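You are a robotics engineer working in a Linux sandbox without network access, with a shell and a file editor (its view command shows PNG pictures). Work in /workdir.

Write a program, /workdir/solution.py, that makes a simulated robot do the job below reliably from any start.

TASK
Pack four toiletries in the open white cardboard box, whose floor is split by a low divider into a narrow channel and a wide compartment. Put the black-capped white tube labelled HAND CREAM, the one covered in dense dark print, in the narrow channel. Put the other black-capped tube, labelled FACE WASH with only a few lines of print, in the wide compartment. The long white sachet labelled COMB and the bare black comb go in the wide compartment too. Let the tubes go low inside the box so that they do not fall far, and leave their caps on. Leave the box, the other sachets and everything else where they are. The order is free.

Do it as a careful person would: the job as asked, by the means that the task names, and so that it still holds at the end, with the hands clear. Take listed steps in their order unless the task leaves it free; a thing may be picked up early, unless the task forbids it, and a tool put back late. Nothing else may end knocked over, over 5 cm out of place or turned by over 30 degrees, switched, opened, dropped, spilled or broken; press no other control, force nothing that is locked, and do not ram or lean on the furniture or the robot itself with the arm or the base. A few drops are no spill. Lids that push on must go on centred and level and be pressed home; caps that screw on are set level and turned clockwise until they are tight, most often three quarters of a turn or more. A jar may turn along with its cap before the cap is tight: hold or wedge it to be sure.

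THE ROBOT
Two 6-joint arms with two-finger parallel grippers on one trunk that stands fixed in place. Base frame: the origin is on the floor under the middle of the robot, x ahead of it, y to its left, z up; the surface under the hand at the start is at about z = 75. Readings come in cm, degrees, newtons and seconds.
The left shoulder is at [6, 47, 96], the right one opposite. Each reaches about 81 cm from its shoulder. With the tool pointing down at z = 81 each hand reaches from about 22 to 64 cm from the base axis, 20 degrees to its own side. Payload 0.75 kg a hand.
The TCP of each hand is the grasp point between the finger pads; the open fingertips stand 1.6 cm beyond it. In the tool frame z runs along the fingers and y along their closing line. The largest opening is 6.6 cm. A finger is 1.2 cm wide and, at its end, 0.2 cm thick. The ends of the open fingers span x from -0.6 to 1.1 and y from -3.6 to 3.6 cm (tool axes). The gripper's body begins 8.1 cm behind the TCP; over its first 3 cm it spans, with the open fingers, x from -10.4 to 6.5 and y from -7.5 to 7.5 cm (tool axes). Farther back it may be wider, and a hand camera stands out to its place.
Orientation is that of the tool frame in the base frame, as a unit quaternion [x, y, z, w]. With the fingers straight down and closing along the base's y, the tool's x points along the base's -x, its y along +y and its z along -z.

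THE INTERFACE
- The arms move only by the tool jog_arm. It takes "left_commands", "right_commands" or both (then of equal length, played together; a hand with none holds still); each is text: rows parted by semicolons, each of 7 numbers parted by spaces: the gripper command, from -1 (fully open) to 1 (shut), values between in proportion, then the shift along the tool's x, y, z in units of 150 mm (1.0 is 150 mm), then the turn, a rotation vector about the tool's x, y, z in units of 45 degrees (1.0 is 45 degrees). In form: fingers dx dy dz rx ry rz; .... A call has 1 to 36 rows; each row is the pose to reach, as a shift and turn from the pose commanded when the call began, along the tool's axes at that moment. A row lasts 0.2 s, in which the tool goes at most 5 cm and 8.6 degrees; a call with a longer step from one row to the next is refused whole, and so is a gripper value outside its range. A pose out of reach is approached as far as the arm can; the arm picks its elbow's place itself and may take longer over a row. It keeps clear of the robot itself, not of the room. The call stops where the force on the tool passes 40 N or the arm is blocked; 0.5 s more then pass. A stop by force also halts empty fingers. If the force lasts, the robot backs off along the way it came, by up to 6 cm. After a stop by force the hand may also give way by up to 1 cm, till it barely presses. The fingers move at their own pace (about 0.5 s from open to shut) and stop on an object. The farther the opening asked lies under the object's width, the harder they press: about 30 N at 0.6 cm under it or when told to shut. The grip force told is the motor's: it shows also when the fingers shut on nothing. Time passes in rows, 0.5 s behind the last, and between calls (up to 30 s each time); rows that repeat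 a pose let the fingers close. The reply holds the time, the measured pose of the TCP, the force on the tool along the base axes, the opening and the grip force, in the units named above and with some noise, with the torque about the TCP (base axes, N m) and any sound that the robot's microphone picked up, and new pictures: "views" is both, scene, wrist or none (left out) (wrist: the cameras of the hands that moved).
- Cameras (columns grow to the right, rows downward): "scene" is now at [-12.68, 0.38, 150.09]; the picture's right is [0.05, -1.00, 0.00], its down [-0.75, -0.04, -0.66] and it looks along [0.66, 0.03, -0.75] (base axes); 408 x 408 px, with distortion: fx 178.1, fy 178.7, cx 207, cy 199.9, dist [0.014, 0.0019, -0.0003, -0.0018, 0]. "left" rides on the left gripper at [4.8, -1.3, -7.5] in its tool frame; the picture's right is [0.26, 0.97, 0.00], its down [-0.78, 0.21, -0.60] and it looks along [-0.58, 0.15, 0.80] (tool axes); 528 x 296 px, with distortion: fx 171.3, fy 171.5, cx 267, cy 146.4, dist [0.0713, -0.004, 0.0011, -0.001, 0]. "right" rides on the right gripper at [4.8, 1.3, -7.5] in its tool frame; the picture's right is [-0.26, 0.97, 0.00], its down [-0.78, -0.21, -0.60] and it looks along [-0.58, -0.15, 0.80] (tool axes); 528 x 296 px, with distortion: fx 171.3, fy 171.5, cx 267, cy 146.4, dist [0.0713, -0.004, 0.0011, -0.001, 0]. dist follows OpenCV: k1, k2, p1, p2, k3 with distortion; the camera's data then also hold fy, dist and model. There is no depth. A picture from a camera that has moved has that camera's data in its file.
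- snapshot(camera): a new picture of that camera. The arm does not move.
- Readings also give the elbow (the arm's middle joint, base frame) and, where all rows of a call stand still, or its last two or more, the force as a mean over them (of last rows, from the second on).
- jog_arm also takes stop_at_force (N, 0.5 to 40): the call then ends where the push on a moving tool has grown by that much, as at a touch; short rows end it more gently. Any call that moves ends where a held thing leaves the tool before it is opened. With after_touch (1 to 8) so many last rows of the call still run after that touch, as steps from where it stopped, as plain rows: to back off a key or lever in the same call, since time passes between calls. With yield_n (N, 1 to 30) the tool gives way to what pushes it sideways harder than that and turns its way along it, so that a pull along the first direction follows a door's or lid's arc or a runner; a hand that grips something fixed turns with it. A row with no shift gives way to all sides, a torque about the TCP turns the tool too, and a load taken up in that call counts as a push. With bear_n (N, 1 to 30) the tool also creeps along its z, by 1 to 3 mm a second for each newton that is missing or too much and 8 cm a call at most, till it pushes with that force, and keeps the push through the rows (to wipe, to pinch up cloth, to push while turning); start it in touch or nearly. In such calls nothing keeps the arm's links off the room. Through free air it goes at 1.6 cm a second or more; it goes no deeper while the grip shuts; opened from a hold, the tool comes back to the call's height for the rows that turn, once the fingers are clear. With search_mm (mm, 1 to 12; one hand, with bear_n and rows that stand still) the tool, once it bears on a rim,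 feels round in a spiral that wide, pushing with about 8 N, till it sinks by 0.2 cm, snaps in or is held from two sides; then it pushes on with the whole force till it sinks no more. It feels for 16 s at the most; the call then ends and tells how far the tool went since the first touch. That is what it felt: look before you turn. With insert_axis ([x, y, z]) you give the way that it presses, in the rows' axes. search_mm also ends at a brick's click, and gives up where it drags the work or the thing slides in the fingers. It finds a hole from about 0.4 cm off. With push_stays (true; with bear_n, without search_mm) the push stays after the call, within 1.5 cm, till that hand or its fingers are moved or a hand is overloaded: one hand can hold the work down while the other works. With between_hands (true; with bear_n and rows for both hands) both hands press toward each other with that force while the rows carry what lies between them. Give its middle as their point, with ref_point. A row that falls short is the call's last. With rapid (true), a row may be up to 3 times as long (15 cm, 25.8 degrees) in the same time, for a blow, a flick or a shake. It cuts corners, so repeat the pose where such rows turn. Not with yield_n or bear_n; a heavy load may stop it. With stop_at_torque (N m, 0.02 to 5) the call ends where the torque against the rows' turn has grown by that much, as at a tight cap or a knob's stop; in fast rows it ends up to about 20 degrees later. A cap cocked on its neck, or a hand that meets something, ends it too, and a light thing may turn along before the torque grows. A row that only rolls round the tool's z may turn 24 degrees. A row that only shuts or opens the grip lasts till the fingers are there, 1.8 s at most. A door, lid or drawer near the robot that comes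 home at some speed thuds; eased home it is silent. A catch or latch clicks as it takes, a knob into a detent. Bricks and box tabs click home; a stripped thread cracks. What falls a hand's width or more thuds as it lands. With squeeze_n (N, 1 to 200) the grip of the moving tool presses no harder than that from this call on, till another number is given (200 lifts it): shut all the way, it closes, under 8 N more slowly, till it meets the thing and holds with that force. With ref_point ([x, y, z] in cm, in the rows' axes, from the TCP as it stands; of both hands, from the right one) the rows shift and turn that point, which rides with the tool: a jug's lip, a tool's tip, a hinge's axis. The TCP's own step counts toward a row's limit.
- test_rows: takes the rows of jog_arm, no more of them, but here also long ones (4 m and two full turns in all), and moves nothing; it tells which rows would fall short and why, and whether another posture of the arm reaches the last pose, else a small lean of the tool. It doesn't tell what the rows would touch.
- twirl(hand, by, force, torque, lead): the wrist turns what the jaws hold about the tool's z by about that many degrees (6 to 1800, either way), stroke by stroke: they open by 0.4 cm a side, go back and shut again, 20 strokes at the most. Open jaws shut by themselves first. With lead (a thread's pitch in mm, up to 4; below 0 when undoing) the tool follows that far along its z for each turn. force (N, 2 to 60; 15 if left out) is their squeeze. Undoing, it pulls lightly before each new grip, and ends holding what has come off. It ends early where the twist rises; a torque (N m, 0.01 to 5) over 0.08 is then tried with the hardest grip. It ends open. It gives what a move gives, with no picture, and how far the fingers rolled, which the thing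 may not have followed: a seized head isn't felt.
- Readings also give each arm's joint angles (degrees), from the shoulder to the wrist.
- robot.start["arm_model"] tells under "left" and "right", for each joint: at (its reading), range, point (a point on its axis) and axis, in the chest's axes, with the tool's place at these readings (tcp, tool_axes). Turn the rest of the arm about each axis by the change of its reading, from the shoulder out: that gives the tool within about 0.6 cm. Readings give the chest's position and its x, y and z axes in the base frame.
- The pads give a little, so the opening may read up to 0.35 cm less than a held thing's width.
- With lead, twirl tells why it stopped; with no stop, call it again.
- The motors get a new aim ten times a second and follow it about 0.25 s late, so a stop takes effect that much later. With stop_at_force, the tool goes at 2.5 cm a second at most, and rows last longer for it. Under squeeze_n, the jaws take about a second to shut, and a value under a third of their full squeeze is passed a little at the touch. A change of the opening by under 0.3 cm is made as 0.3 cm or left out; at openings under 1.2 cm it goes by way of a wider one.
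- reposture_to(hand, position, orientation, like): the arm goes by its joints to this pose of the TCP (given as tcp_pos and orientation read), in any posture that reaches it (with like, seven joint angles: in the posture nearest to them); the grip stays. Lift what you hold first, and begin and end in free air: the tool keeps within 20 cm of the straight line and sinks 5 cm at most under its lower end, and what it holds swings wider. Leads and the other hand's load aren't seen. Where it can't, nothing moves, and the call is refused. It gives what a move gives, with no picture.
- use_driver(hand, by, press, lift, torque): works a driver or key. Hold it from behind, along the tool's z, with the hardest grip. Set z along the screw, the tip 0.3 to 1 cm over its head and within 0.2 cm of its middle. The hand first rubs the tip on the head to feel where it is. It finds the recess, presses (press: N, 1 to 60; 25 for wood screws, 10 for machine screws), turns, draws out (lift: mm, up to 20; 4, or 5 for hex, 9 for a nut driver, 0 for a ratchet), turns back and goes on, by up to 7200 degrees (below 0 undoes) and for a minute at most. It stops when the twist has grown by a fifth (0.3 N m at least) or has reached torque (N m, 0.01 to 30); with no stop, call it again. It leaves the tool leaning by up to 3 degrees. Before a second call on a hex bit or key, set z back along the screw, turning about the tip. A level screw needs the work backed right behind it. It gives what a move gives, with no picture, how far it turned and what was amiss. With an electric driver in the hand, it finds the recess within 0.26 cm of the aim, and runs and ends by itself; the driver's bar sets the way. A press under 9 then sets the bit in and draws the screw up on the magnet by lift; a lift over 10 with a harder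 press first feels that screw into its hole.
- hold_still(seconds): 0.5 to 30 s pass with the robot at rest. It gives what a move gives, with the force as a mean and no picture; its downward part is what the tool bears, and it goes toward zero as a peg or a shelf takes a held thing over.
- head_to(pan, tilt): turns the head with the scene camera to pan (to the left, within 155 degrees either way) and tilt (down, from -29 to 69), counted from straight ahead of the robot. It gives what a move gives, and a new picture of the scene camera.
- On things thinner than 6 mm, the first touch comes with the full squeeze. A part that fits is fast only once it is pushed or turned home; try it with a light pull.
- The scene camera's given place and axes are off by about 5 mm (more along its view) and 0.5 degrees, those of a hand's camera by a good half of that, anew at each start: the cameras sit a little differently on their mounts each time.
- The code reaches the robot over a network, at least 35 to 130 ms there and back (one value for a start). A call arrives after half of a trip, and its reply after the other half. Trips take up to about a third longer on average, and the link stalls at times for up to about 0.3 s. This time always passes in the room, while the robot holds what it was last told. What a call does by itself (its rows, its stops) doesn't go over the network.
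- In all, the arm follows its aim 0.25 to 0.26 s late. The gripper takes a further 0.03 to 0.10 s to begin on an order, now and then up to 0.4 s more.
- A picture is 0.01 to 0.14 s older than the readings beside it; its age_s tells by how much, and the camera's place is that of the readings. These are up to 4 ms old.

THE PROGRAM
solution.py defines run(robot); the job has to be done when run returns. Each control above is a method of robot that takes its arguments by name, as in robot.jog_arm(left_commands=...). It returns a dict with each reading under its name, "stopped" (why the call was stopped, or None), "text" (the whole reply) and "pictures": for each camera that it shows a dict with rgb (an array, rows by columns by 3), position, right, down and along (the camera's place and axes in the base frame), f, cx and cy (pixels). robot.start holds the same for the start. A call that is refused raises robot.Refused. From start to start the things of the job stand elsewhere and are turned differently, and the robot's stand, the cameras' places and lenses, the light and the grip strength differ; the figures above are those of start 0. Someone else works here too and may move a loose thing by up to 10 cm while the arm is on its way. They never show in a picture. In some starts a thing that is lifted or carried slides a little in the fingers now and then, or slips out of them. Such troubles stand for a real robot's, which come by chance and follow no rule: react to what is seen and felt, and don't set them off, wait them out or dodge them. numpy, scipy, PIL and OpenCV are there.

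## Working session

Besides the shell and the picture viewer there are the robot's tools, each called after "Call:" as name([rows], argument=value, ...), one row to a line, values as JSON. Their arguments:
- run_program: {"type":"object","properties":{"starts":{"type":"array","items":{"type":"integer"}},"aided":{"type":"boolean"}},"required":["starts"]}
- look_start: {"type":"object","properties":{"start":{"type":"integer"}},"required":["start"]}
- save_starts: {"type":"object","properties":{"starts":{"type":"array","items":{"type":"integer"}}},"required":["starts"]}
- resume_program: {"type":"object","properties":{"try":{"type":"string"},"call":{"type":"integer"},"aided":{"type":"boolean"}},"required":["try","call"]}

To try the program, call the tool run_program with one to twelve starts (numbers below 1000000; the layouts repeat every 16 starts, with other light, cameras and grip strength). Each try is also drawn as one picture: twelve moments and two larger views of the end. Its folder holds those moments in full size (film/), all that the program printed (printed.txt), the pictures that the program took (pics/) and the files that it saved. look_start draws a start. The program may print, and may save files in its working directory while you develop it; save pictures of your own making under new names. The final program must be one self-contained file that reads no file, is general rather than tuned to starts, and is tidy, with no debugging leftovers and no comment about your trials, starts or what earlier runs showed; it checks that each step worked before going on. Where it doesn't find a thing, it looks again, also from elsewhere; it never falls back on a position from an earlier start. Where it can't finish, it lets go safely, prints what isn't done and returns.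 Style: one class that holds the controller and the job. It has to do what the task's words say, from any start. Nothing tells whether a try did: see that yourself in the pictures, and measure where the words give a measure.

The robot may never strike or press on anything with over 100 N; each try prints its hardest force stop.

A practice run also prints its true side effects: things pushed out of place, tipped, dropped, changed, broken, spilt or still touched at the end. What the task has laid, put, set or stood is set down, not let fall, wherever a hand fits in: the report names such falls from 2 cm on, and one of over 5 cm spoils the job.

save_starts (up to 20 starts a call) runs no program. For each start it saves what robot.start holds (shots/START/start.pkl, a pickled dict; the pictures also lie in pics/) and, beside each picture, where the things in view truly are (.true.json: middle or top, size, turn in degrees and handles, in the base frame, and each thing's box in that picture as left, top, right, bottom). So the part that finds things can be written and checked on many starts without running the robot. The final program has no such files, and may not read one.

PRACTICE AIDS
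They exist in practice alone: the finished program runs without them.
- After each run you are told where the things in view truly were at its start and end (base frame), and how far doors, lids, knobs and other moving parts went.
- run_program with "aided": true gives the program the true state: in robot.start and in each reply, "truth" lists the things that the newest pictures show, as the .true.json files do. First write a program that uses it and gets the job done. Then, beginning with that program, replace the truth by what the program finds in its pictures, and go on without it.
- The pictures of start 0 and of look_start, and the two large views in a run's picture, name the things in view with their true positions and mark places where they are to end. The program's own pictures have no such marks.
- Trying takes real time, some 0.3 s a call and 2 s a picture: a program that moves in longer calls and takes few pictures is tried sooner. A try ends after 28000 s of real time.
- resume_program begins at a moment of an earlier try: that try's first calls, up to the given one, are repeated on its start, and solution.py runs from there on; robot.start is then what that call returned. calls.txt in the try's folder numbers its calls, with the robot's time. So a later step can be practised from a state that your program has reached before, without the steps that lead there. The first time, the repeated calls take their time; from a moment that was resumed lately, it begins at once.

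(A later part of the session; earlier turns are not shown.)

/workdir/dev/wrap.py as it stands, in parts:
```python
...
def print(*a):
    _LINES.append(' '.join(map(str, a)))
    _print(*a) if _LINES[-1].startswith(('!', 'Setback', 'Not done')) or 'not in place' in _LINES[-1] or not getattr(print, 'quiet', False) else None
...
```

Call:
run_program(starts=[208,225,242,259,276,293,310,327,344,361,378,395])

```text
start 208: the program ran to its end; ended at 213 s after 113 calls; force stops 0; side effects: none; picture: runs/040_start208/film.png
truly, at the start (base frame, cm): hand cream tube middle [27.0, 20.0, 75.9], turned -90.0 degrees; narrow box compartment top [56.7, 14.9, 75.3], turned -93.0 degrees; face wash tube middle [37.0, 9.1, 75.9], turned -92.0 degrees; wide box compartment top [56.1, 1.8, 75.3], turned -93.0 degrees; comb sachet middle [32.0, -2.0, 75.5], turned 0.0 degrees; comb middle [36.9, -24.6, 75.2], turned -7.0 degrees; tube cap middle [21.8, 20.0, 76.3], turned -90.0 degrees; tube cap middle [42.2, 8.9, 76.3], turned -92.0 degrees; white box middle [56.2, 5.0, 82.5], turned -93.0 degrees
truly, at the end (base frame, cm): hand cream tube middle [54.2, 15.0, 76.3], turned -89.0 degrees; narrow box compartment top [56.7, 14.9, 75.3], turned -93.0 degrees; face wash tube middle [58.8, 0.5, 76.6], turned -157.0 degrees; wide box compartment top [56.1, 1.8, 75.3], turned -93.0 degrees; comb sachet middle [56.2, 6.0, 75.7]; comb middle [55.7, 3.5, 76.0], turned -87.0 degrees

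start 225: the program ran to its end; ended at 206 s after 103 calls; force stops 0; side effects: none; picture: runs/040_start225/film.png
truly, at the start (base frame, cm): hand cream tube middle [27.0, 25.0, 75.9], turned -90.0 degrees; narrow box compartment top [56.7, 19.9, 75.3], turned -93.0 degrees; face wash tube middle [37.0, 14.1, 75.9], turned -92.0 degrees; comb sachet middle [32.0, 3.0, 75.5], turned 0.0 degrees; comb middle [33.1, -12.7, 75.2], turned 73.0 degrees; tube cap middle [21.8, 25.0, 76.3], turned -90.0 degrees; tube cap middle [42.2, 13.9, 76.3], turned -92.0 degrees; white box middle [56.3, 10.0, 82.5], turned -93.0 degrees
truly, at the end (base frame, cm): hand cream tube middle [55.4, 19.8, 76.3], turned -88.0 degrees; narrow box compartment top [56.7, 20.0, 75.3], turned -93.0 degrees; face wash tube middle [53.7, 6.0, 76.3], turned 70.0 degrees; wide box compartment top [56.1, 6.9, 75.3], turned -93.0 degrees; comb sachet middle [56.6, 10.9, 75.9]; comb middle [57.4, 1.8, 75.6], turned 86.0 degrees

start 242: the program ran to its end; ended at 264 s after 130 calls; force stops 1, the hardest at 50 N; side effects: none; picture: runs/040_start242/film.png
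truly, at the start (base frame, cm): hand cream tube middle [32.0, 25.0, 75.9], turned -90.0 degrees; face wash tube middle [42.0, 14.1, 75.9], turned -92.0 degrees; comb sachet middle [37.0, 3.0, 75.5], turned 0.0 degrees; comb middle [49.1, -19.7, 75.2], turned 71.0 degrees; tube cap middle [26.8, 25.0, 76.3], turned -90.0 degrees; tube cap middle [47.2, 13.9, 76.3], turned -92.0 degrees
truly, at the end (base frame, cm): hand cream tube middle [59.9, 20.2, 76.3], turned -87.0 degrees; narrow box compartment top [61.7, 20.0, 75.3], turned -93.0 degrees; face wash tube middle [64.0, 6.1, 76.6], turned -135.0 degrees; wide box compartment top [61.1, 6.9, 75.3], turned -93.0 degrees; comb sachet middle [61.7, 8.2, 75.7]; comb middle [61.4, 11.3, 75.9], turned -93.0 degrees

start 259: the program ran to its end; ended at 228 s after 111 calls; force stops 0; side effects: none; picture: runs/040_start259/film.png
truly, at the start (base frame, cm): hand cream tube middle [32.0, 15.0, 75.9], turned -90.0 degrees; face wash tube middle [42.0, 4.1, 75.9], turned -92.0 degrees; comb sachet middle [37.0, -7.0, 75.5], turned 0.0 degrees; comb middle [44.4, -28.0, 75.2], turned -113.0 degrees; tube cap middle [26.8, 15.0, 76.3], turned -90.0 degrees; tube cap middle [47.2, 3.9, 76.3], turned -92.0 degrees
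truly, at the end (base frame, cm): hand cream tube middle [63.3, 9.9, 76.3], turned -94.0 degrees; narrow box compartment top [61.7, 9.9, 75.3], turned -93.0 degrees; face wash tube middle [58.7, 1.0, 76.4], turned 88.0 degrees; wide box compartment top [61.1, -3.3, 75.3], turned -93.0 degrees; comb sachet middle [61.7, -2.1, 75.7]; comb middle [60.9, -2.2, 76.4], turned -92.0 degrees

start 276: the program ran to its end; ended at 261 s after 122 calls; force stops 0; side effects: none; picture: runs/040_start276/film.png
truly, at the start (base frame, cm): hand cream tube middle [27.0, 25.0, 75.9], turned -90.0 degrees; narrow box compartment top [56.7, 19.9, 75.3], turned -93.0 degrees; face wash tube middle [37.0, 14.1, 75.9], turned -92.0 degrees; wide box compartment top [56.1, 6.8, 75.3], turned -93.0 degrees; comb sachet middle [32.0, 3.0, 75.5], turned 0.0 degrees; comb middle [31.6, -20.7, 75.2], turned 70.0 degrees; tube cap middle [42.2, 13.9, 76.3], turned -92.0 degrees; tube cap middle [21.8, 25.0, 76.3], turned -90.0 degrees; white box middle [56.2, 10.0, 82.5], turned -93.0 degrees
truly, at the end (base frame, cm): hand cream tube middle [53.7, 20.2, 76.3], turned -86.0 degrees; narrow box compartment top [56.7, 20.0, 75.3], turned -93.0 degrees; face wash tube middle [54.9, 6.6, 76.6], turned -157.0 degrees; wide box compartment top [56.1, 6.9, 75.3], turned -93.0 degrees; comb sachet middle [56.6, 8.1, 75.7]; comb middle [56.7, 11.8, 75.9], turned 88.0 degrees; tube cap middle [48.5, 19.8, 76.7], turned -86.0 degrees

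start 293: the program ran to its end; ended at 261 s after 124 calls; force stops 0; side effects: none; picture: runs/040_start293/film.png
truly, at the start (base frame, cm): hand cream tube middle [32.0, 20.0, 75.9], turned -90.0 degrees; face wash tube middle [42.0, 9.1, 75.9], turned -92.0 degrees; comb sachet middle [37.0, -2.0, 75.5], turned 0.0 degrees; comb middle [38.7, -24.7, 75.2], turned -54.0 degrees; tube cap middle [26.8, 20.0, 76.3], turned -90.0 degrees; tube cap middle [47.2, 8.9, 76.3], turned -92.0 degrees; white box middle [61.3, 5.0, 82.5], turned -93.0 degrees
truly, at the end (base frame, cm): hand cream tube middle [59.7, 15.1, 76.3], turned -86.0 degrees; narrow box compartment top [61.6, 15.0, 75.3], turned -93.0 degrees; face wash tube middle [57.8, 7.6, 76.5], turned 80.0 degrees; wide box compartment top [61.0, 1.9, 75.3], turned -93.0 degrees; comb sachet middle [63.2, 4.2, 75.7]; comb middle [60.7, 5.7, 76.2], turned -90.0 degrees

start 310: the program ran to its end; ended at 246 s after 123 calls; force stops 0; side effects: none; picture: runs/040_start310/film.png
truly, at the start (base frame, cm): hand cream tube middle [27.0, 10.0, 75.9], turned -90.0 degrees; face wash tube middle [37.0, -0.9, 75.9], turned -92.0 degrees; wide box compartment top [56.1, -8.2, 75.3], turned -93.0 degrees; comb sachet middle [32.0, -12.0, 75.5], turned 0.0 degrees; comb middle [41.4, -27.5, 75.2], turned 108.0 degrees; tube cap middle [21.8, 10.0, 76.3], turned -90.0 degrees; tube cap middle [42.2, -1.1, 76.3], turned -92.0 degrees; white box middle [56.2, -5.0, 82.5], turned -93.0 degrees
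truly, at the end (base frame, cm): hand cream tube middle [54.6, 5.3, 76.3], turned -94.0 degrees; comb sachet middle [55.6, -10.9, 75.7]; comb middle [57.1, -2.7, 75.6], turned 87.0 degrees

start 327: the program ran to its end; ended at 235 s after 113 calls; force stops 0; side effects: none; picture: runs/040_start327/film.png
truly, at the start (base frame, cm): hand cream tube middle [27.0, 20.0, 75.9], turned -90.0 degrees; face wash tube middle [37.0, 9.1, 75.9], turned -92.0 degrees; comb sachet middle [32.0, -2.0, 75.5], turned 0.0 degrees; comb middle [37.0, -18.8, 75.2], turned 59.0 degrees; tube cap middle [21.8, 20.0, 76.3], turned -90.0 degrees; tube cap middle [42.2, 8.9, 76.3], turned -92.0 degrees; white box middle [56.3, 5.0, 82.5], turned -93.0 degrees
truly, at the end (base frame, cm): hand cream tube middle [54.8, 14.8, 76.3], turned -89.0 degrees; narrow box compartment top [56.7, 14.9, 75.3], turned -93.0 degrees; face wash tube middle [53.8, 6.0, 76.9], turned 83.0 degrees; wide box compartment top [56.1, 1.7, 75.3], turned -93.0 degrees; comb sachet middle [56.4, 5.7, 75.7]; comb middle [55.4, 2.5, 75.9], turned -91.0 degrees

start 344: the program ran to its end; ended at 238 s after 123 calls; force stops 0; side effects: none; picture: runs/040_start344/film.png
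truly, at the start (base frame, cm): hand cream tube middle [27.0, 25.0, 75.9], turned -90.0 degrees; narrow box compartment top [56.7, 19.9, 75.3], turned -93.0 degrees; face wash tube middle [37.0, 14.1, 75.9], turned -92.0 degrees; comb sachet middle [32.0, 3.0, 75.5], turned 0.0 degrees; comb middle [43.9, -14.4, 75.2], turned -109.0 degrees; tube cap middle [21.8, 25.0, 76.3], turned -90.0 degrees; tube cap middle [42.2, 13.9, 76.3], turned -92.0 degrees; white box middle [56.3, 10.0, 82.5], turned -93.0 degrees
truly, at the end (base frame, cm): hand cream tube middle [53.8, 20.2, 76.3], turned -89.0 degrees; narrow box compartment top [56.7, 20.1, 75.3], turned -93.0 degrees; face wash tube middle [55.4, 4.9, 76.3], turned -106.0 degrees; wide box compartment top [56.1, 7.0, 75.3], turned -93.0 degrees; comb sachet middle [56.4, 10.8, 75.8]; comb middle [56.4, 1.7, 75.6], turned 89.0 degrees; tube cap middle [48.7, 20.1, 76.7], turned -89.0 degrees

start 361: the program ran to its end; ended at 234 s after 112 calls; force stops 0; side effects: none; picture: runs/040_start361/film.png
truly, at the start (base frame, cm): hand cream tube middle [27.0, 15.0, 75.9], turned -90.0 degrees; face wash tube middle [37.0, 4.1, 75.9], turned -92.0 degrees; comb sachet middle [32.0, -7.0, 75.5], turned 0.0 degrees; comb middle [39.1, -29.4, 75.2], turned 29.0 degrees; tube cap middle [21.8, 15.0, 76.3], turned -90.0 degrees; tube cap middle [42.2, 3.9, 76.3], turned -92.0 degrees; white box middle [56.2, 0.0, 82.5], turned -93.0 degrees
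truly, at the end (base frame, cm): hand cream tube middle [54.5, 9.8, 76.3], turned -89.0 degrees; narrow box compartment top [56.7, 9.9, 75.3], turned -93.0 degrees; face wash tube middle [53.4, -2.1, 76.3], turned 79.0 degrees; wide box compartment top [56.1, -3.3, 75.3], turned -93.0 degrees; comb sachet middle [56.6, -5.8, 76.0]; comb middle [56.9, 1.7, 75.6], turned -88.0 degrees

start 378: the program ran to its end; ended at 215 s after 110 calls; force stops 0; side effects: none; picture: runs/040_start378/film.png
truly, at the start (base frame, cm): hand cream tube middle [27.0, 15.0, 75.9], turned -90.0 degrees; face wash tube middle [37.0, 4.1, 75.9], turned -92.0 degrees; comb sachet middle [32.0, -7.0, 75.5], turned 0.0 degrees; comb middle [31.1, -26.8, 75.2], turned -40.0 degrees; tube cap middle [21.8, 15.0, 76.3], turned -90.0 degrees; tube cap middle [42.2, 3.9, 76.3], turned -92.0 degrees; white box middle [56.2, 0.0, 82.5], turned -93.0 degrees
truly, at the end (base frame, cm): face wash tube middle [58.0, -2.5, 76.6], turned -39.0 degrees; comb sachet middle [56.6, -7.8, 75.8]; comb middle [55.8, 0.6, 75.6], turned -93.0 degrees

start 395: the program ran to its end; ended at 273 s after 134 calls; force stops 1, the hardest at 45 N; side effects: none; picture: runs/040_start395/film.png
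truly, at the start (base frame, cm): hand cream tube middle [27.0, 25.0, 75.9], turned -90.0 degrees; narrow box compartment top [56.7, 19.9, 75.3], turned -93.0 degrees; face wash tube middle [37.0, 14.1, 75.9], turned -92.0 degrees; wide box compartment top [56.1, 6.8, 75.3], turned -93.0 degrees; comb sachet middle [32.0, 3.0, 75.5], turned 0.0 degrees; comb middle [38.7, -4.0, 75.2], turned 7.0 degrees; tube cap middle [21.8, 25.0, 76.3], turned -90.0 degrees; tube cap middle [42.2, 13.9, 76.3], turned -92.0 degrees; white box middle [56.3, 10.0, 82.5], turned -93.0 degrees
truly, at the end (base frame, cm): hand cream tube middle [54.0, 20.2, 76.3], turned -86.0 degrees; narrow box compartment top [56.6, 19.9, 75.3], turned -93.0 degrees; face wash tube middle [55.7, 6.7, 76.7], turned -178.0 degrees; wide box compartment top [56.0, 6.8, 75.3], turned -93.0 degrees; comb sachet middle [56.0, 9.2, 75.7]; comb middle [55.6, 11.6, 76.1], turned -92.0 degrees; tube cap middle [48.8, 19.9, 76.7], turned -86.0 degrees
```

```bash
cd /workdir && cat dev/last.py; python3 dev/last.py 040; for d in runs/040_*; do echo "== $d: $(cat $d/printed.txt | tr '\n' '|')"; done
```

```text
import sys,glob,cv2,numpy as np
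ims=[]
for run in sorted(glob.glob(f'/workdir/runs/{sys.argv[1]}_start*')):
    f=[f for f in sorted(glob.glob(run+'/pics/*.png')) if 'scene' not in f][-1]
    im=cv2.imread(f); im=(255*(im/255.)**.7).astype(np.uint8)[:,40:-40]
    cv2.putText(im,run.split('start')[1],(8,285),0,.8,(0,255,255),2); ims.append(im)
while len(ims)%4: ims.append(ims[0]*0)
cv2.imwrite('/workdir/pics/m.png',np.vstack([np.hstack(ims[i:i+4]) for i in range(0,len(ims),4)]))
== runs/040_start208: 
== runs/040_start225: 
== runs/040_start242: 
== runs/040_start259: 
== runs/040_start276: 
== runs/040_start293: 
== runs/040_start310: 
== runs/040_start327: 
== runs/040_start344: 
== runs/040_start361: 
== runs/040_start378: 
== runs/040_start395: 
```

View /workdir/pics/m.png

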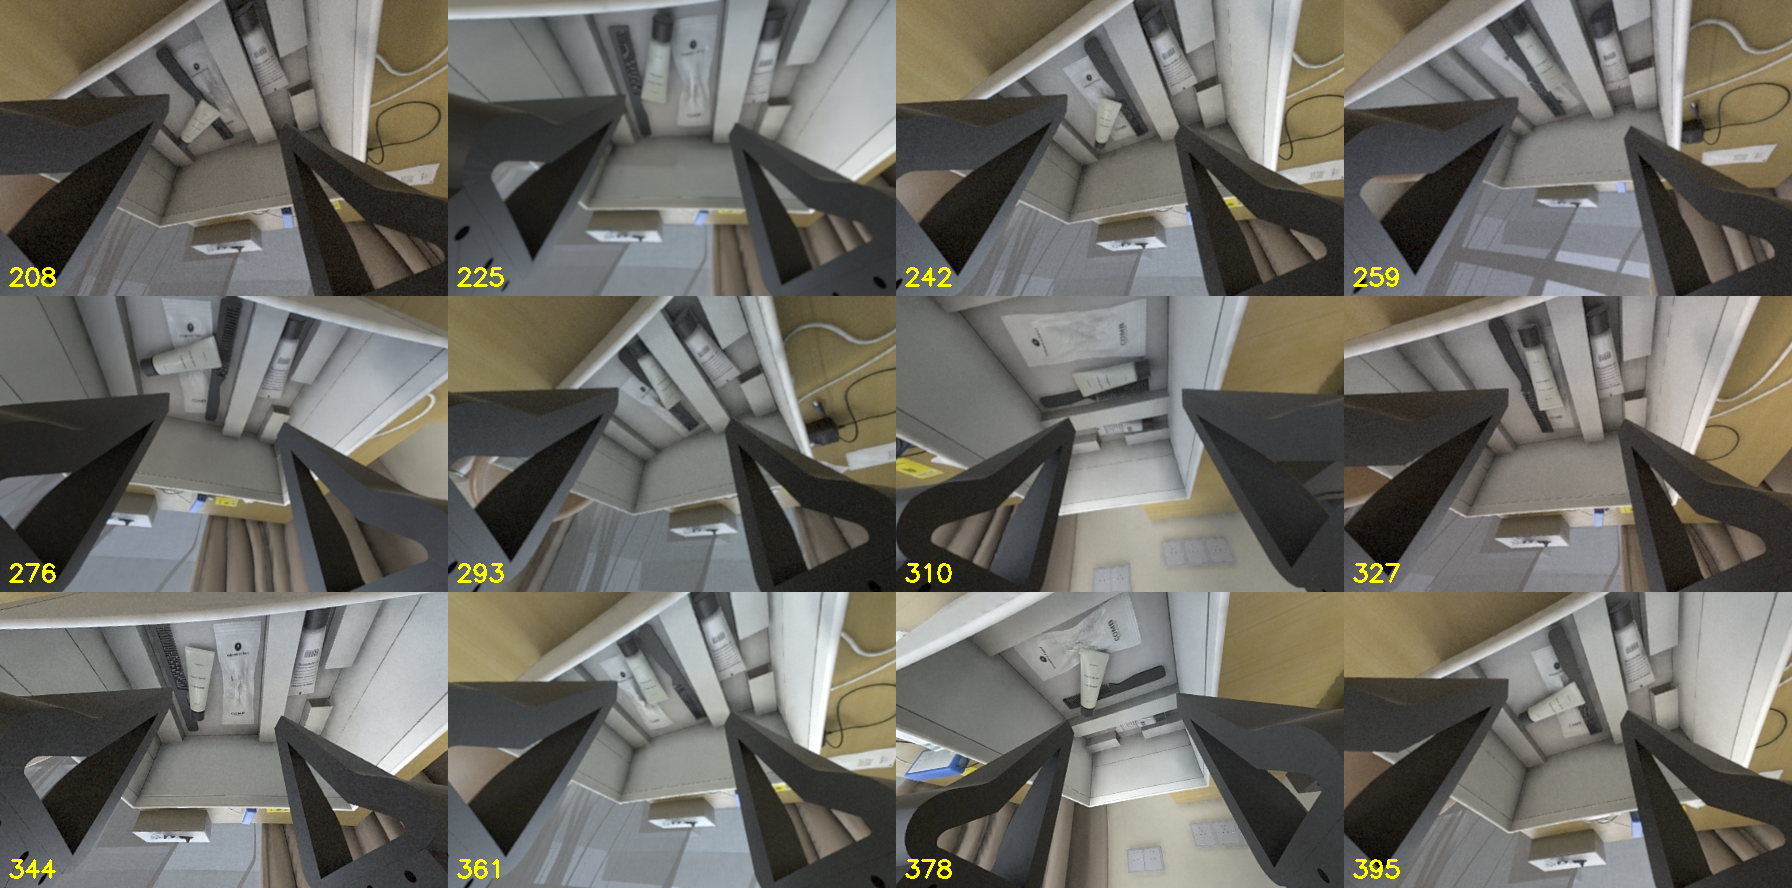

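Call:
run_program(starts=[412,429,446,463,4803,9612,16003,32014,48005,64002,80006,960012])

```text
start 412: the program ran to its end; ended at 255 s after 125 calls; force stops 1, the hardest at 40 N; side effects: none; picture: runs/041_start412/film.png
truly, at the start (base frame, cm): hand cream tube middle [37.0, 30.0, 75.9], turned -90.0 degrees; face wash tube middle [47.0, 19.1, 75.9], turned -92.0 degrees; comb sachet middle [42.0, 8.0, 75.5], turned 0.0 degrees; comb middle [45.3, -14.4, 75.2], turned 170.0 degrees; tube cap middle [31.8, 30.0, 76.3], turned -90.0 degrees; tube cap middle [52.2, 18.9, 76.3], turned -92.0 degrees; white box middle [66.2, 15.0, 82.5], turned -93.0 degrees
truly, at the end (base frame, cm): hand cream tube middle [64.9, 25.1, 76.3], turned -88.0 degrees; narrow box compartment top [66.7, 24.9, 75.3], turned -93.0 degrees; face wash tube middle [63.5, 11.1, 76.4], turned 119.0 degrees; wide box compartment top [66.1, 11.8, 75.3], turned -93.0 degrees; comb sachet middle [66.8, 14.7, 75.7]; comb middle [66.5, 16.5, 76.2], turned -94.0 degrees

start 429: the program ran to its end; ended at 247 s after 129 calls; force stops 0; side effects: none; picture: runs/041_start429/film.png
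truly, at the start (base frame, cm): hand cream tube middle [27.0, 25.0, 75.9], turned -90.0 degrees; face wash tube middle [37.0, 14.1, 75.9], turned -92.0 degrees; comb sachet middle [32.0, 3.0, 75.5], turned 0.0 degrees; comb middle [42.1, -20.3, 75.2], turned 121.0 degrees; tube cap middle [21.8, 25.0, 76.3], turned -90.0 degrees; tube cap middle [42.2, 13.9, 76.3], turned -92.0 degrees; white box middle [56.3, 10.0, 82.5], turned -93.0 degrees
truly, at the end (base frame, cm): hand cream tube middle [54.2, 20.1, 76.3], turned -93.0 degrees; narrow box compartment top [56.8, 19.8, 75.3], turned -93.0 degrees; face wash tube middle [56.1, 5.4, 76.3], turned -123.0 degrees; wide box compartment top [56.2, 6.7, 75.3], turned -93.0 degrees; comb sachet middle [56.6, 11.2, 75.8]; comb middle [56.4, 1.3, 75.6], turned 87.0 degrees; tube cap middle [49.1, 20.4, 76.7], turned -93.0 degrees

start 446: the program ran to its end; ended at 268 s after 131 calls; force stops 1, the hardest at 40 N; side effects: none; picture: runs/041_start446/film.png
truly, at the start (base frame, cm): hand cream tube middle [32.0, 30.0, 75.9], turned -90.0 degrees; narrow box compartment top [61.7, 24.9, 75.3], turned -93.0 degrees; face wash tube middle [42.0, 19.1, 75.9], turned -92.0 degrees; comb sachet middle [37.0, 8.0, 75.5], turned 0.0 degrees; comb middle [47.2, -14.2, 75.2], turned -12.0 degrees; tube cap middle [26.8, 30.0, 76.3], turned -90.0 degrees; tube cap middle [47.2, 18.9, 76.3], turned -92.0 degrees
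truly, at the end (base frame, cm): hand cream tube middle [59.0, 25.0, 76.3], turned -87.0 degrees; narrow box compartment top [61.7, 24.9, 75.3], turned -93.0 degrees; face wash tube middle [61.5, 11.0, 76.6], turned -165.0 degrees; wide box compartment top [61.1, 11.8, 75.3], turned -93.0 degrees; comb sachet middle [62.2, 13.7, 75.7]; comb middle [62.0, 16.0, 76.1], turned 91.0 degrees; tube cap middle [53.9, 24.8, 76.7], turned -87.0 degrees

start 463: the program ran to its end; ended at 242 s after 122 calls; force stops 0; side effects: none; picture: runs/041_start463/film.png
truly, at the start (base frame, cm): hand cream tube middle [27.0, 25.0, 75.9], turned -90.0 degrees; narrow box compartment top [56.7, 19.9, 75.3], turned -93.0 degrees; face wash tube middle [37.0, 14.1, 75.9], turned -92.0 degrees; comb sachet middle [32.0, 3.0, 75.5], turned 0.0 degrees; comb middle [32.0, -18.1, 75.2], turned 133.0 degrees; tube cap middle [21.8, 25.0, 76.3], turned -90.0 degrees; tube cap middle [42.2, 13.9, 76.3], turned -92.0 degrees; white box middle [56.2, 10.0, 82.5], turned -93.0 degrees
truly, at the end (base frame, cm): hand cream tube middle [53.8, 20.1, 76.3], turned -89.0 degrees; narrow box compartment top [56.7, 20.0, 75.3], turned -93.0 degrees; face wash tube middle [57.7, 6.5, 76.6], turned -131.0 degrees; wide box compartment top [56.1, 6.8, 75.3], turned -93.0 degrees; comb sachet middle [56.0, 9.4, 75.7]; comb middle [56.4, 1.3, 75.6], turned 86.0 degrees; tube cap middle [48.7, 20.0, 76.7], turned -89.0 degrees

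start 4803: the program ran to its end; ended at 238 s after 116 calls; force stops 0; side effects: none; picture: runs/041_start4803/film.png
truly, at the start (base frame, cm): hand cream tube middle [32.0, 15.0, 75.9], turned -90.0 degrees; face wash tube middle [42.0, 4.1, 75.9], turned -92.0 degrees; comb sachet middle [37.0, -7.0, 75.5], turned 0.0 degrees; comb middle [44.4, -28.0, 75.2], turned -113.0 degrees; tube cap middle [26.8, 15.0, 76.3], turned -90.0 degrees; tube cap middle [47.2, 3.9, 76.3], turned -92.0 degrees
truly, at the end (base frame, cm): hand cream tube middle [63.2, 9.9, 76.3], turned -93.0 degrees; narrow box compartment top [61.6, 10.0, 75.3], turned -93.0 degrees; face wash tube middle [58.7, 2.1, 76.5], turned 80.0 degrees; wide box compartment top [61.0, -3.2, 75.3], turned -93.0 degrees; comb sachet middle [60.7, -2.1, 75.7]; comb middle [60.6, -0.2, 76.1], turned -85.0 degrees

start 9612: the program ran to its end; ended at 247 s after 126 calls; force stops 0; side effects: none; picture: runs/041_start9612/film.png
truly, at the start (base frame, cm): hand cream tube middle [37.0, 30.0, 75.9], turned -90.0 degrees; face wash tube middle [47.0, 19.1, 75.9], turned -92.0 degrees; comb sachet middle [42.0, 8.0, 75.5], turned 0.0 degrees; comb middle [45.3, -14.4, 75.2], turned 170.0 degrees; tube cap middle [31.8, 30.0, 76.3], turned -90.0 degrees
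truly, at the end (base frame, cm): hand cream tube middle [64.5, 24.9, 76.3], turned -88.0 degrees; narrow box compartment top [66.7, 24.9, 75.3], turned -93.0 degrees; face wash tube middle [68.6, 12.7, 76.5], turned -117.0 degrees; wide box compartment top [66.1, 11.8, 75.3], turned -93.0 degrees; comb sachet middle [66.6, 16.2, 75.7]; comb middle [65.8, 16.7, 76.4], turned -93.0 degrees

start 16003: the program ran to its end; ended at 229 s after 109 calls; force stops 0; side effects: none; picture: runs/041_start16003/film.png
truly, at the start (base frame, cm): hand cream tube middle [32.0, 15.0, 75.9], turned -90.0 degrees; face wash tube middle [42.0, 4.1, 75.9], turned -92.0 degrees; comb sachet middle [37.0, -7.0, 75.5], turned 0.0 degrees; comb middle [44.4, -28.0, 75.2], turned -113.0 degrees; tube cap middle [26.8, 15.0, 76.3], turned -90.0 degrees; tube cap middle [47.2, 3.9, 76.3], turned -92.0 degrees
truly, at the end (base frame, cm): hand cream tube middle [63.7, 9.7, 76.3], turned -92.0 degrees; narrow box compartment top [61.7, 9.9, 75.3], turned -93.0 degrees; face wash tube middle [58.6, 1.8, 76.5], turned 82.0 degrees; wide box compartment top [61.1, -3.2, 75.3], turned -93.0 degrees; comb sachet middle [61.0, -2.1, 75.7]; comb middle [60.6, -0.2, 76.2], turned -83.0 degrees

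start 32014: the program ran to its end; ended at 253 s after 124 calls; force stops 0; side effects: none; picture: runs/041_start32014/film.png
truly, at the start (base frame, cm): hand cream tube middle [32.0, 30.0, 75.9], turned -90.0 degrees; narrow box compartment top [61.7, 24.9, 75.3], turned -93.0 degrees; face wash tube middle [42.0, 19.1, 75.9], turned -92.0 degrees; comb sachet middle [37.0, 8.0, 75.5], turned 0.0 degrees; comb middle [47.2, -14.2, 75.2], turned -12.0 degrees; tube cap middle [26.8, 30.0, 76.3], turned -90.0 degrees; tube cap middle [47.2, 18.9, 76.3], turned -92.0 degrees; white box middle [61.2, 15.0, 82.5], turned -93.0 degrees
truly, at the end (base frame, cm): hand cream tube middle [59.4, 24.8, 76.3], turned -90.0 degrees; narrow box compartment top [61.7, 24.9, 75.3], turned -93.0 degrees; face wash tube middle [62.2, 10.6, 76.4], turned -153.0 degrees; wide box compartment top [61.1, 11.8, 75.3], turned -93.0 degrees; comb sachet middle [62.0, 15.3, 75.7]; comb middle [60.4, 17.2, 76.1], turned -88.0 degrees

start 48005: the program ran to its end; ended at 258 s after 126 calls; force stops 0; side effects: none; picture: runs/041_start48005/film.png
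truly, at the start (base frame, cm): hand cream tube middle [32.0, 20.0, 75.9], turned -90.0 degrees; face wash tube middle [42.0, 9.1, 75.9], turned -92.0 degrees; comb sachet middle [37.0, -2.0, 75.5], turned 0.0 degrees; comb middle [38.7, -24.7, 75.2], turned -54.0 degrees; tube cap middle [26.8, 20.0, 76.3], turned -90.0 degrees; tube cap middle [47.2, 8.9, 76.3], turned -92.0 degrees; white box middle [61.3, 5.0, 82.5], turned -93.0 degrees
truly, at the end (base frame, cm): hand cream tube middle [59.8, 15.0, 76.3], turned -88.0 degrees; narrow box compartment top [61.7, 14.9, 75.3], turned -93.0 degrees; face wash tube middle [59.1, 2.8, 76.5], turned 113.0 degrees; wide box compartment top [61.1, 1.8, 75.3], turned -93.0 degrees; comb sachet middle [61.6, 5.9, 75.7]; comb middle [60.5, 6.9, 76.3], turned 92.0 degrees

start 64002: the program ran to its end; ended at 258 s after 128 calls; force stops 0; side effects: none; picture: runs/041_start64002/film.png
truly, at the start (base frame, cm): hand cream tube middle [32.0, 25.0, 75.9], turned -90.0 degrees; face wash tube middle [42.0, 14.1, 75.9], turned -92.0 degrees; comb sachet middle [37.0, 3.0, 75.5], turned 0.0 degrees; comb middle [49.1, -19.7, 75.2], turned 71.0 degrees; tube cap middle [26.8, 25.0, 76.3], turned -90.0 degrees; tube cap middle [47.2, 13.9, 76.3], turned -92.0 degrees
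truly, at the end (base frame, cm): hand cream tube middle [59.2, 20.2, 76.3], turned -89.0 degrees; narrow box compartment top [61.6, 20.0, 75.3], turned -93.0 degrees; face wash tube middle [64.7, 6.9, 76.6], turned -147.0 degrees; wide box compartment top [61.0, 6.9, 75.3], turned -93.0 degrees; comb sachet middle [62.3, 10.7, 75.7]; comb middle [61.6, 11.6, 76.3], turned -93.0 degrees

start 80006: the program ran to its end; ended at 248 s after 122 calls; force stops 0; side effects: none; picture: runs/041_start80006/film.png
truly, at the start (base frame, cm): hand cream tube middle [27.0, 10.0, 75.9], turned -90.0 degrees; face wash tube middle [37.0, -0.9, 75.9], turned -92.0 degrees; wide box compartment top [56.1, -8.2, 75.3], turned -93.0 degrees; comb sachet middle [32.0, -12.0, 75.5], turned 0.0 degrees; comb middle [41.4, -27.5, 75.2], turned 108.0 degrees; tube cap middle [21.8, 10.0, 76.3], turned -90.0 degrees; tube cap middle [42.2, -1.1, 76.3], turned -92.0 degrees; white box middle [56.2, -5.0, 82.5], turned -93.0 degrees
truly, at the end (base frame, cm): hand cream tube middle [55.0, 5.5, 76.3], turned -89.0 degrees; face wash tube middle [58.2, -8.0, 76.4], turned -57.0 degrees; comb sachet middle [55.3, -11.8, 75.7]; comb middle [56.8, -2.6, 75.6], turned 88.0 degrees

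start 960012: the program ran to its end; ended at 243 s after 121 calls; force stops 0; side effects: none; picture: runs/041_start960012/film.png
truly, at the start (base frame, cm): hand cream tube middle [37.0, 30.0, 75.9], turned -90.0 degrees; face wash tube middle [47.0, 19.1, 75.9], turned -92.0 degrees; comb sachet middle [42.0, 8.0, 75.5], turned 0.0 degrees; comb middle [45.3, -14.4, 75.2], turned 170.0 degrees; tube cap middle [31.8, 30.0, 76.3], turned -90.0 degrees; tube cap middle [52.2, 18.9, 76.3], turned -92.0 degrees
truly, at the end (base frame, cm): hand cream tube middle [64.7, 25.4, 76.3], turned -86.0 degrees; narrow box compartment top [66.7, 25.2, 75.3], turned -93.0 degrees; face wash tube middle [69.2, 12.4, 76.7], turned -122.0 degrees; wide box compartment top [66.1, 12.1, 75.3], turned -93.0 degrees; comb sachet middle [66.6, 14.4, 75.7]; comb middle [65.7, 16.5, 76.1], turned -92.0 degrees
```

```bash
cd /workdir && python3 dev/last.py 041; for d in runs/041_*; do echo "== $d: $(cat $d/printed.txt | tr '\n' '|')"; done; ls runs/041_start412; for d in runs/040_start242 runs/040_start395 runs/041_start412 runs/041_start446; do echo "== $d"; grep -n -i -B2 -A1 "stop\|repost" $d/calls.txt | cut -c1-220 | tail -n +4; done; md5sum solution.py
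```

```text
== runs/041_start16003: 
== runs/041_start32014: 
== runs/041_start412: 
== runs/041_start429: 
== runs/041_start446: 
== runs/041_start463: 
== runs/041_start48005: 
== runs/041_start4803: 
== runs/041_start64002: 
== runs/041_start80006: 
== runs/041_start960012: 
== runs/041_start9612: 
calls.txt
film
film.png
pics
printed.txt
solution.py
== runs/040_start242
--
89-89 192.7 s jog_arm
90-90 193.8 s jog_arm
91:91 194.7 s reposture_to
92-92 196.1 s jog_arm
== runs/040_start395
--
114-114 232.2 s jog_arm
115-115 233.0 s jog_arm
116:116 233.8 s reposture_to
117-117 235.1 s jog_arm
== runs/041_start412
--
52-52 102.0 s jog_arm
53-53 103.6 s jog_arm
54:54 104.4 s reposture_to
55-55 105.2 s jog_arm
== runs/041_start446
--
107-107 217.0 s jog_arm
108-108 217.8 s jog_arm
109:109 218.6 s reposture_to
110-110 219.9 s jog_arm
fcb31317e9468c3fde2886511da48911  solution.py
```

View /workdir/pics/m.png

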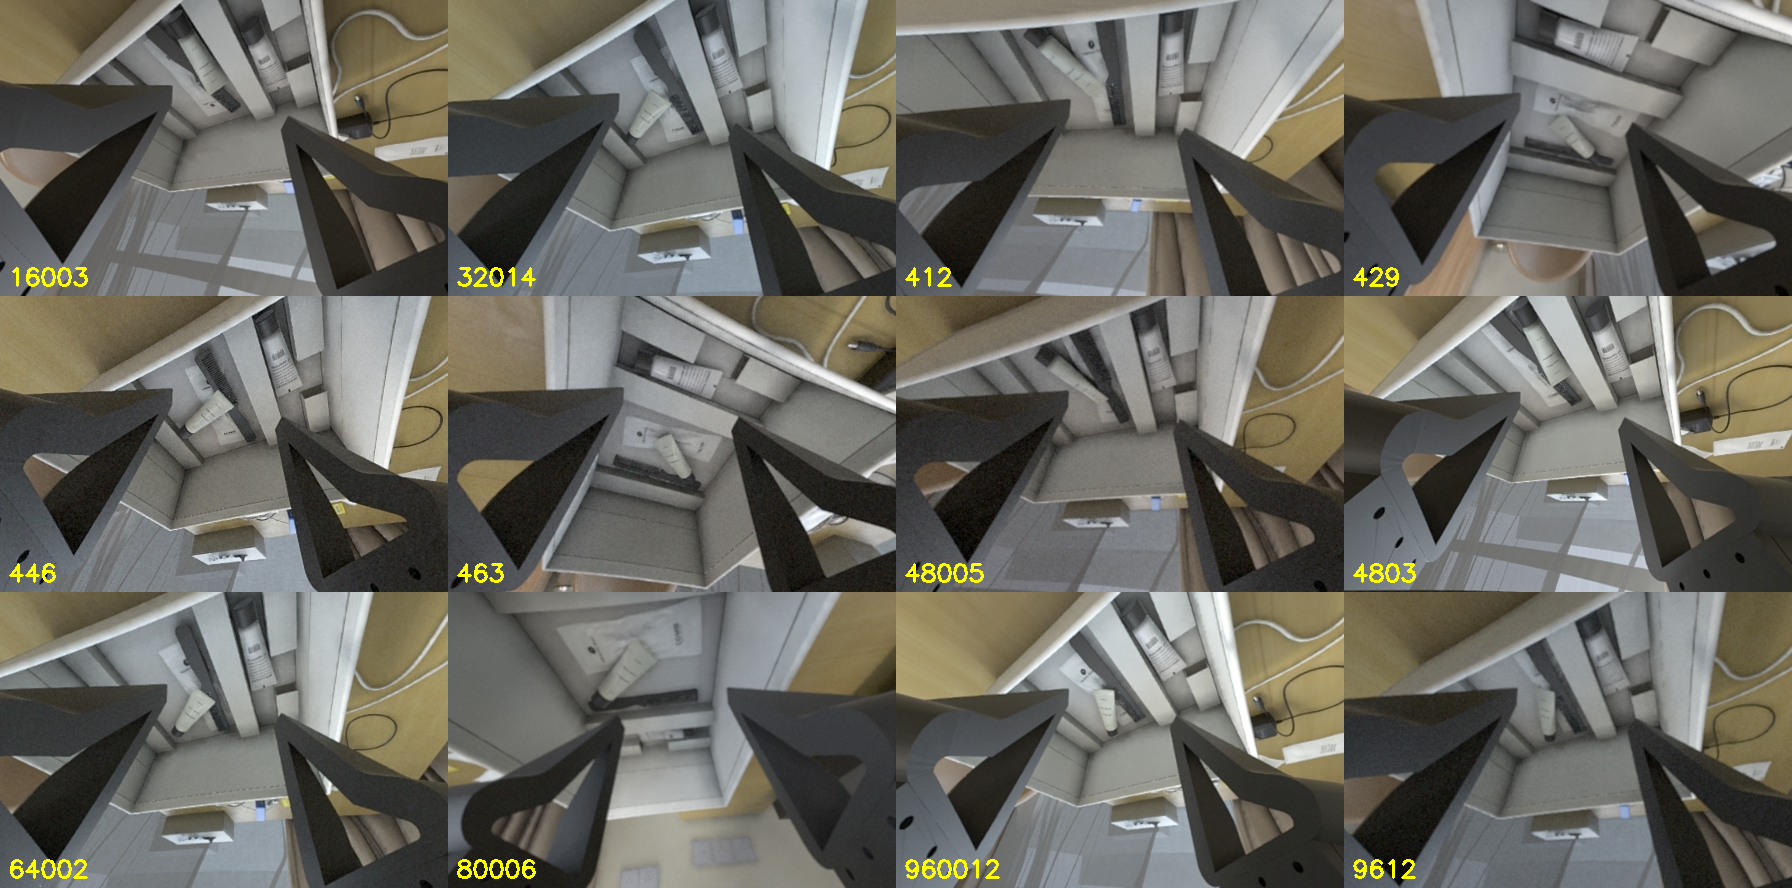

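View /workdir/runs/041_start16003/film.png

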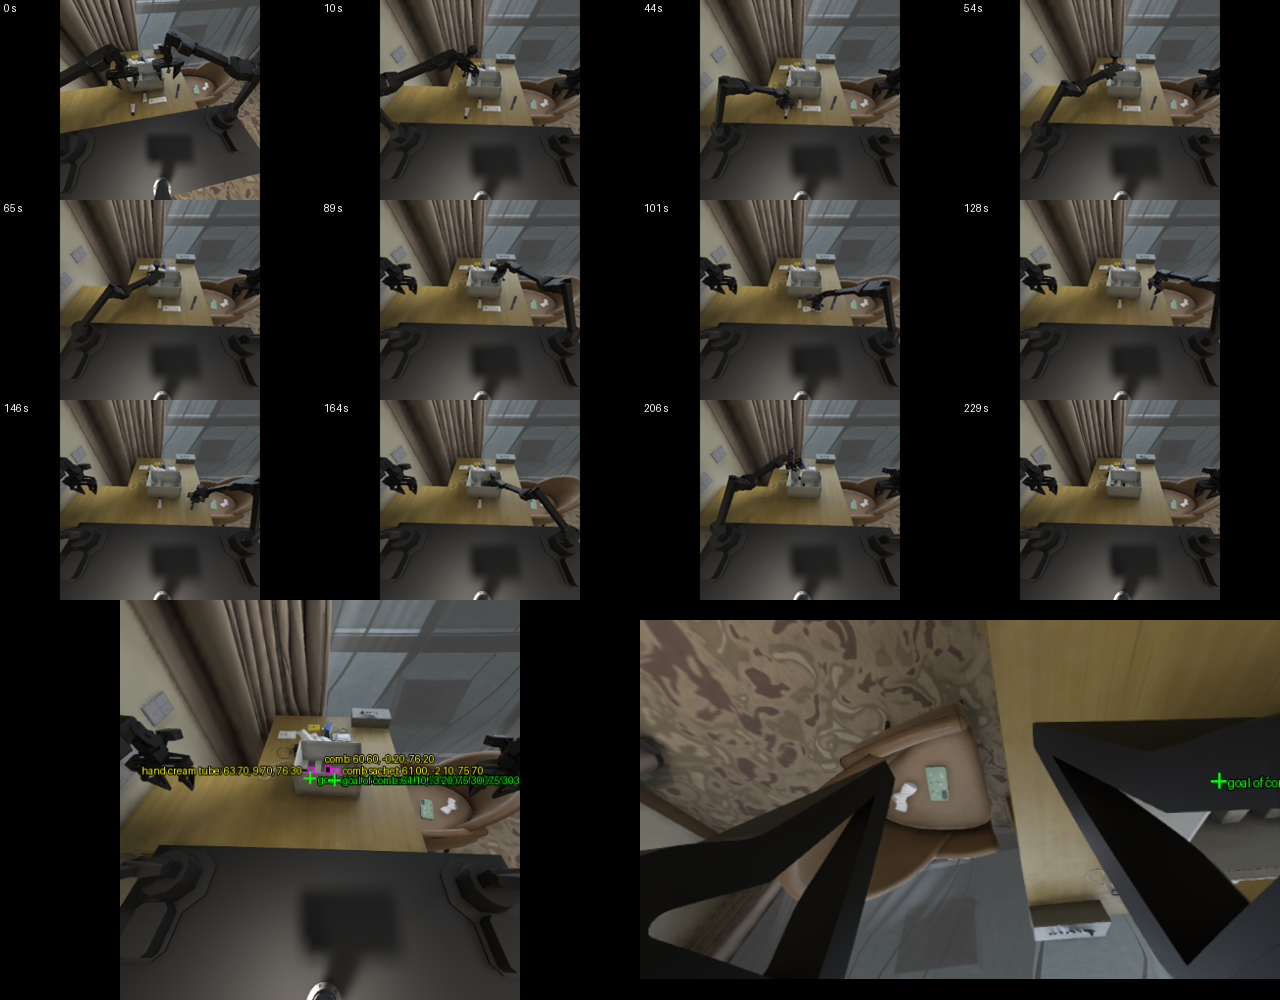

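```bash
cd /workdir && python3 - <<'E'
import glob,cv2,numpy as np,os
rows=[]
for run,c in (("040_start242",91),("040_start395",116),("041_start412",54),("041_start446",109)):
    fs=sorted(glob.glob(f'runs/{run}/pics/*.png'))
    num=lambda f:int(os.path.basename(f).split('_')[0])
    print(run,c,[os.path.basename(f) for f in fs if abs(num(f)-c)<9], len(fs))
    print(''.join(open(f'runs/{run}/calls.txt').readlines()[c-6:c+4]))
    b=[f for f in fs if num(f)<=c][-1]; a=([f for f in fs if num(f)>c]+[fs[-1]])[0]
    col=[]
    for f in (b,a):
        im=cv2.imread(f); im=(255*(im/255.)**.7).astype(np.uint8)[:,40:-40].copy()
        cv2.putText(im,run[9:]+' '+os.path.basename(f),(8,285),0,.6,(0,255,255),2); col.append(im)
    rows.append(np.vstack(col))
cv2.imwrite('pics/m.png',np.hstack(rows))
E
```

```text
040_start242 91 ['084_right.png', '087_right.png', '094_right.png', '096_right.png'] 47
86 189.0 s jog_arm
87 189.8 s jog_arm
88 191.3 s jog_arm
89 192.7 s jog_arm
90 193.8 s jog_arm
91 194.7 s reposture_to
92 196.1 s jog_arm
93 196.9 s jog_arm
94 198.8 s jog_arm
95 199.6 s jog_arm

040_start395 116 ['108_left.png', '110_left.png', '114_left.png', '117_left.png', '119_left.png', '121_left.png'] 46
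111 228.5 s jog_arm
112 229.7 s jog_arm
113 230.7 s jog_arm
114 232.2 s jog_arm
115 233.0 s jog_arm
116 233.8 s reposture_to
117 235.1 s jog_arm
118 235.9 s jog_arm
119 237.7 s jog_arm
120 238.5 s jog_arm

041_start412 54 ['046_left.png', '051_left.png', '053_left.png', '057_left.png', '060_left.png'] 46
49 97.8 s jog_arm
50 99.0 s jog_arm
51 101.2 s jog_arm
52 102.0 s jog_arm
53 103.6 s jog_arm
54 104.4 s reposture_to
55 105.2 s jog_arm
56 110.0 s jog_arm
57 110.8 s jog_arm
58 124.5 s jog_arm

041_start446 109 ['102_left.png', '108_left.png', '110_left.png', '113_left.png', '116_left.png'] 48
104 213.4 s jog_arm
105 214.2 s jog_arm
106 215.7 s jog_arm
107 217.0 s jog_arm
108 217.8 s jog_arm
109 218.6 s reposture_to
110 219.9 s jog_arm
111 220.7 s jog_arm
112 222.5 s jog_arm
113 223.4 s jog_arm
```

View /workdir/pics/m.png

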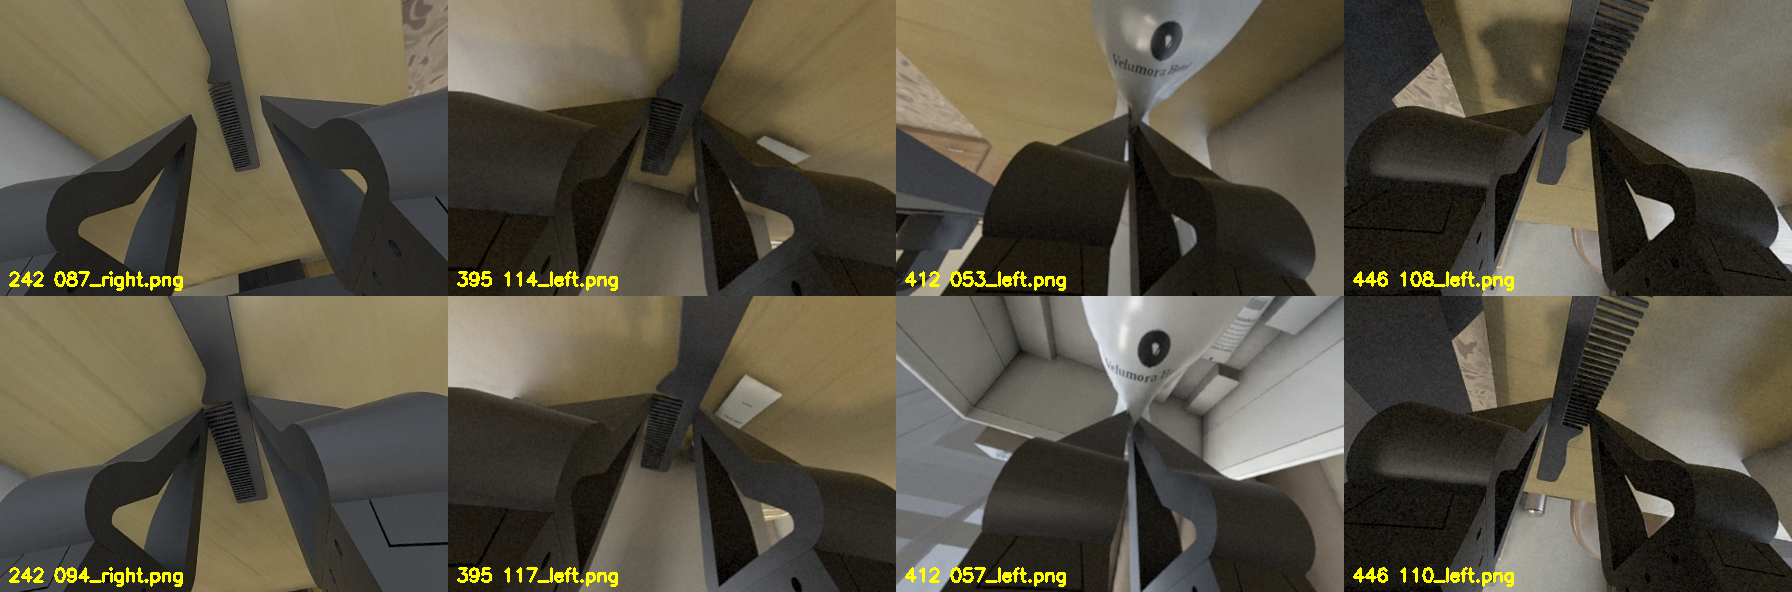

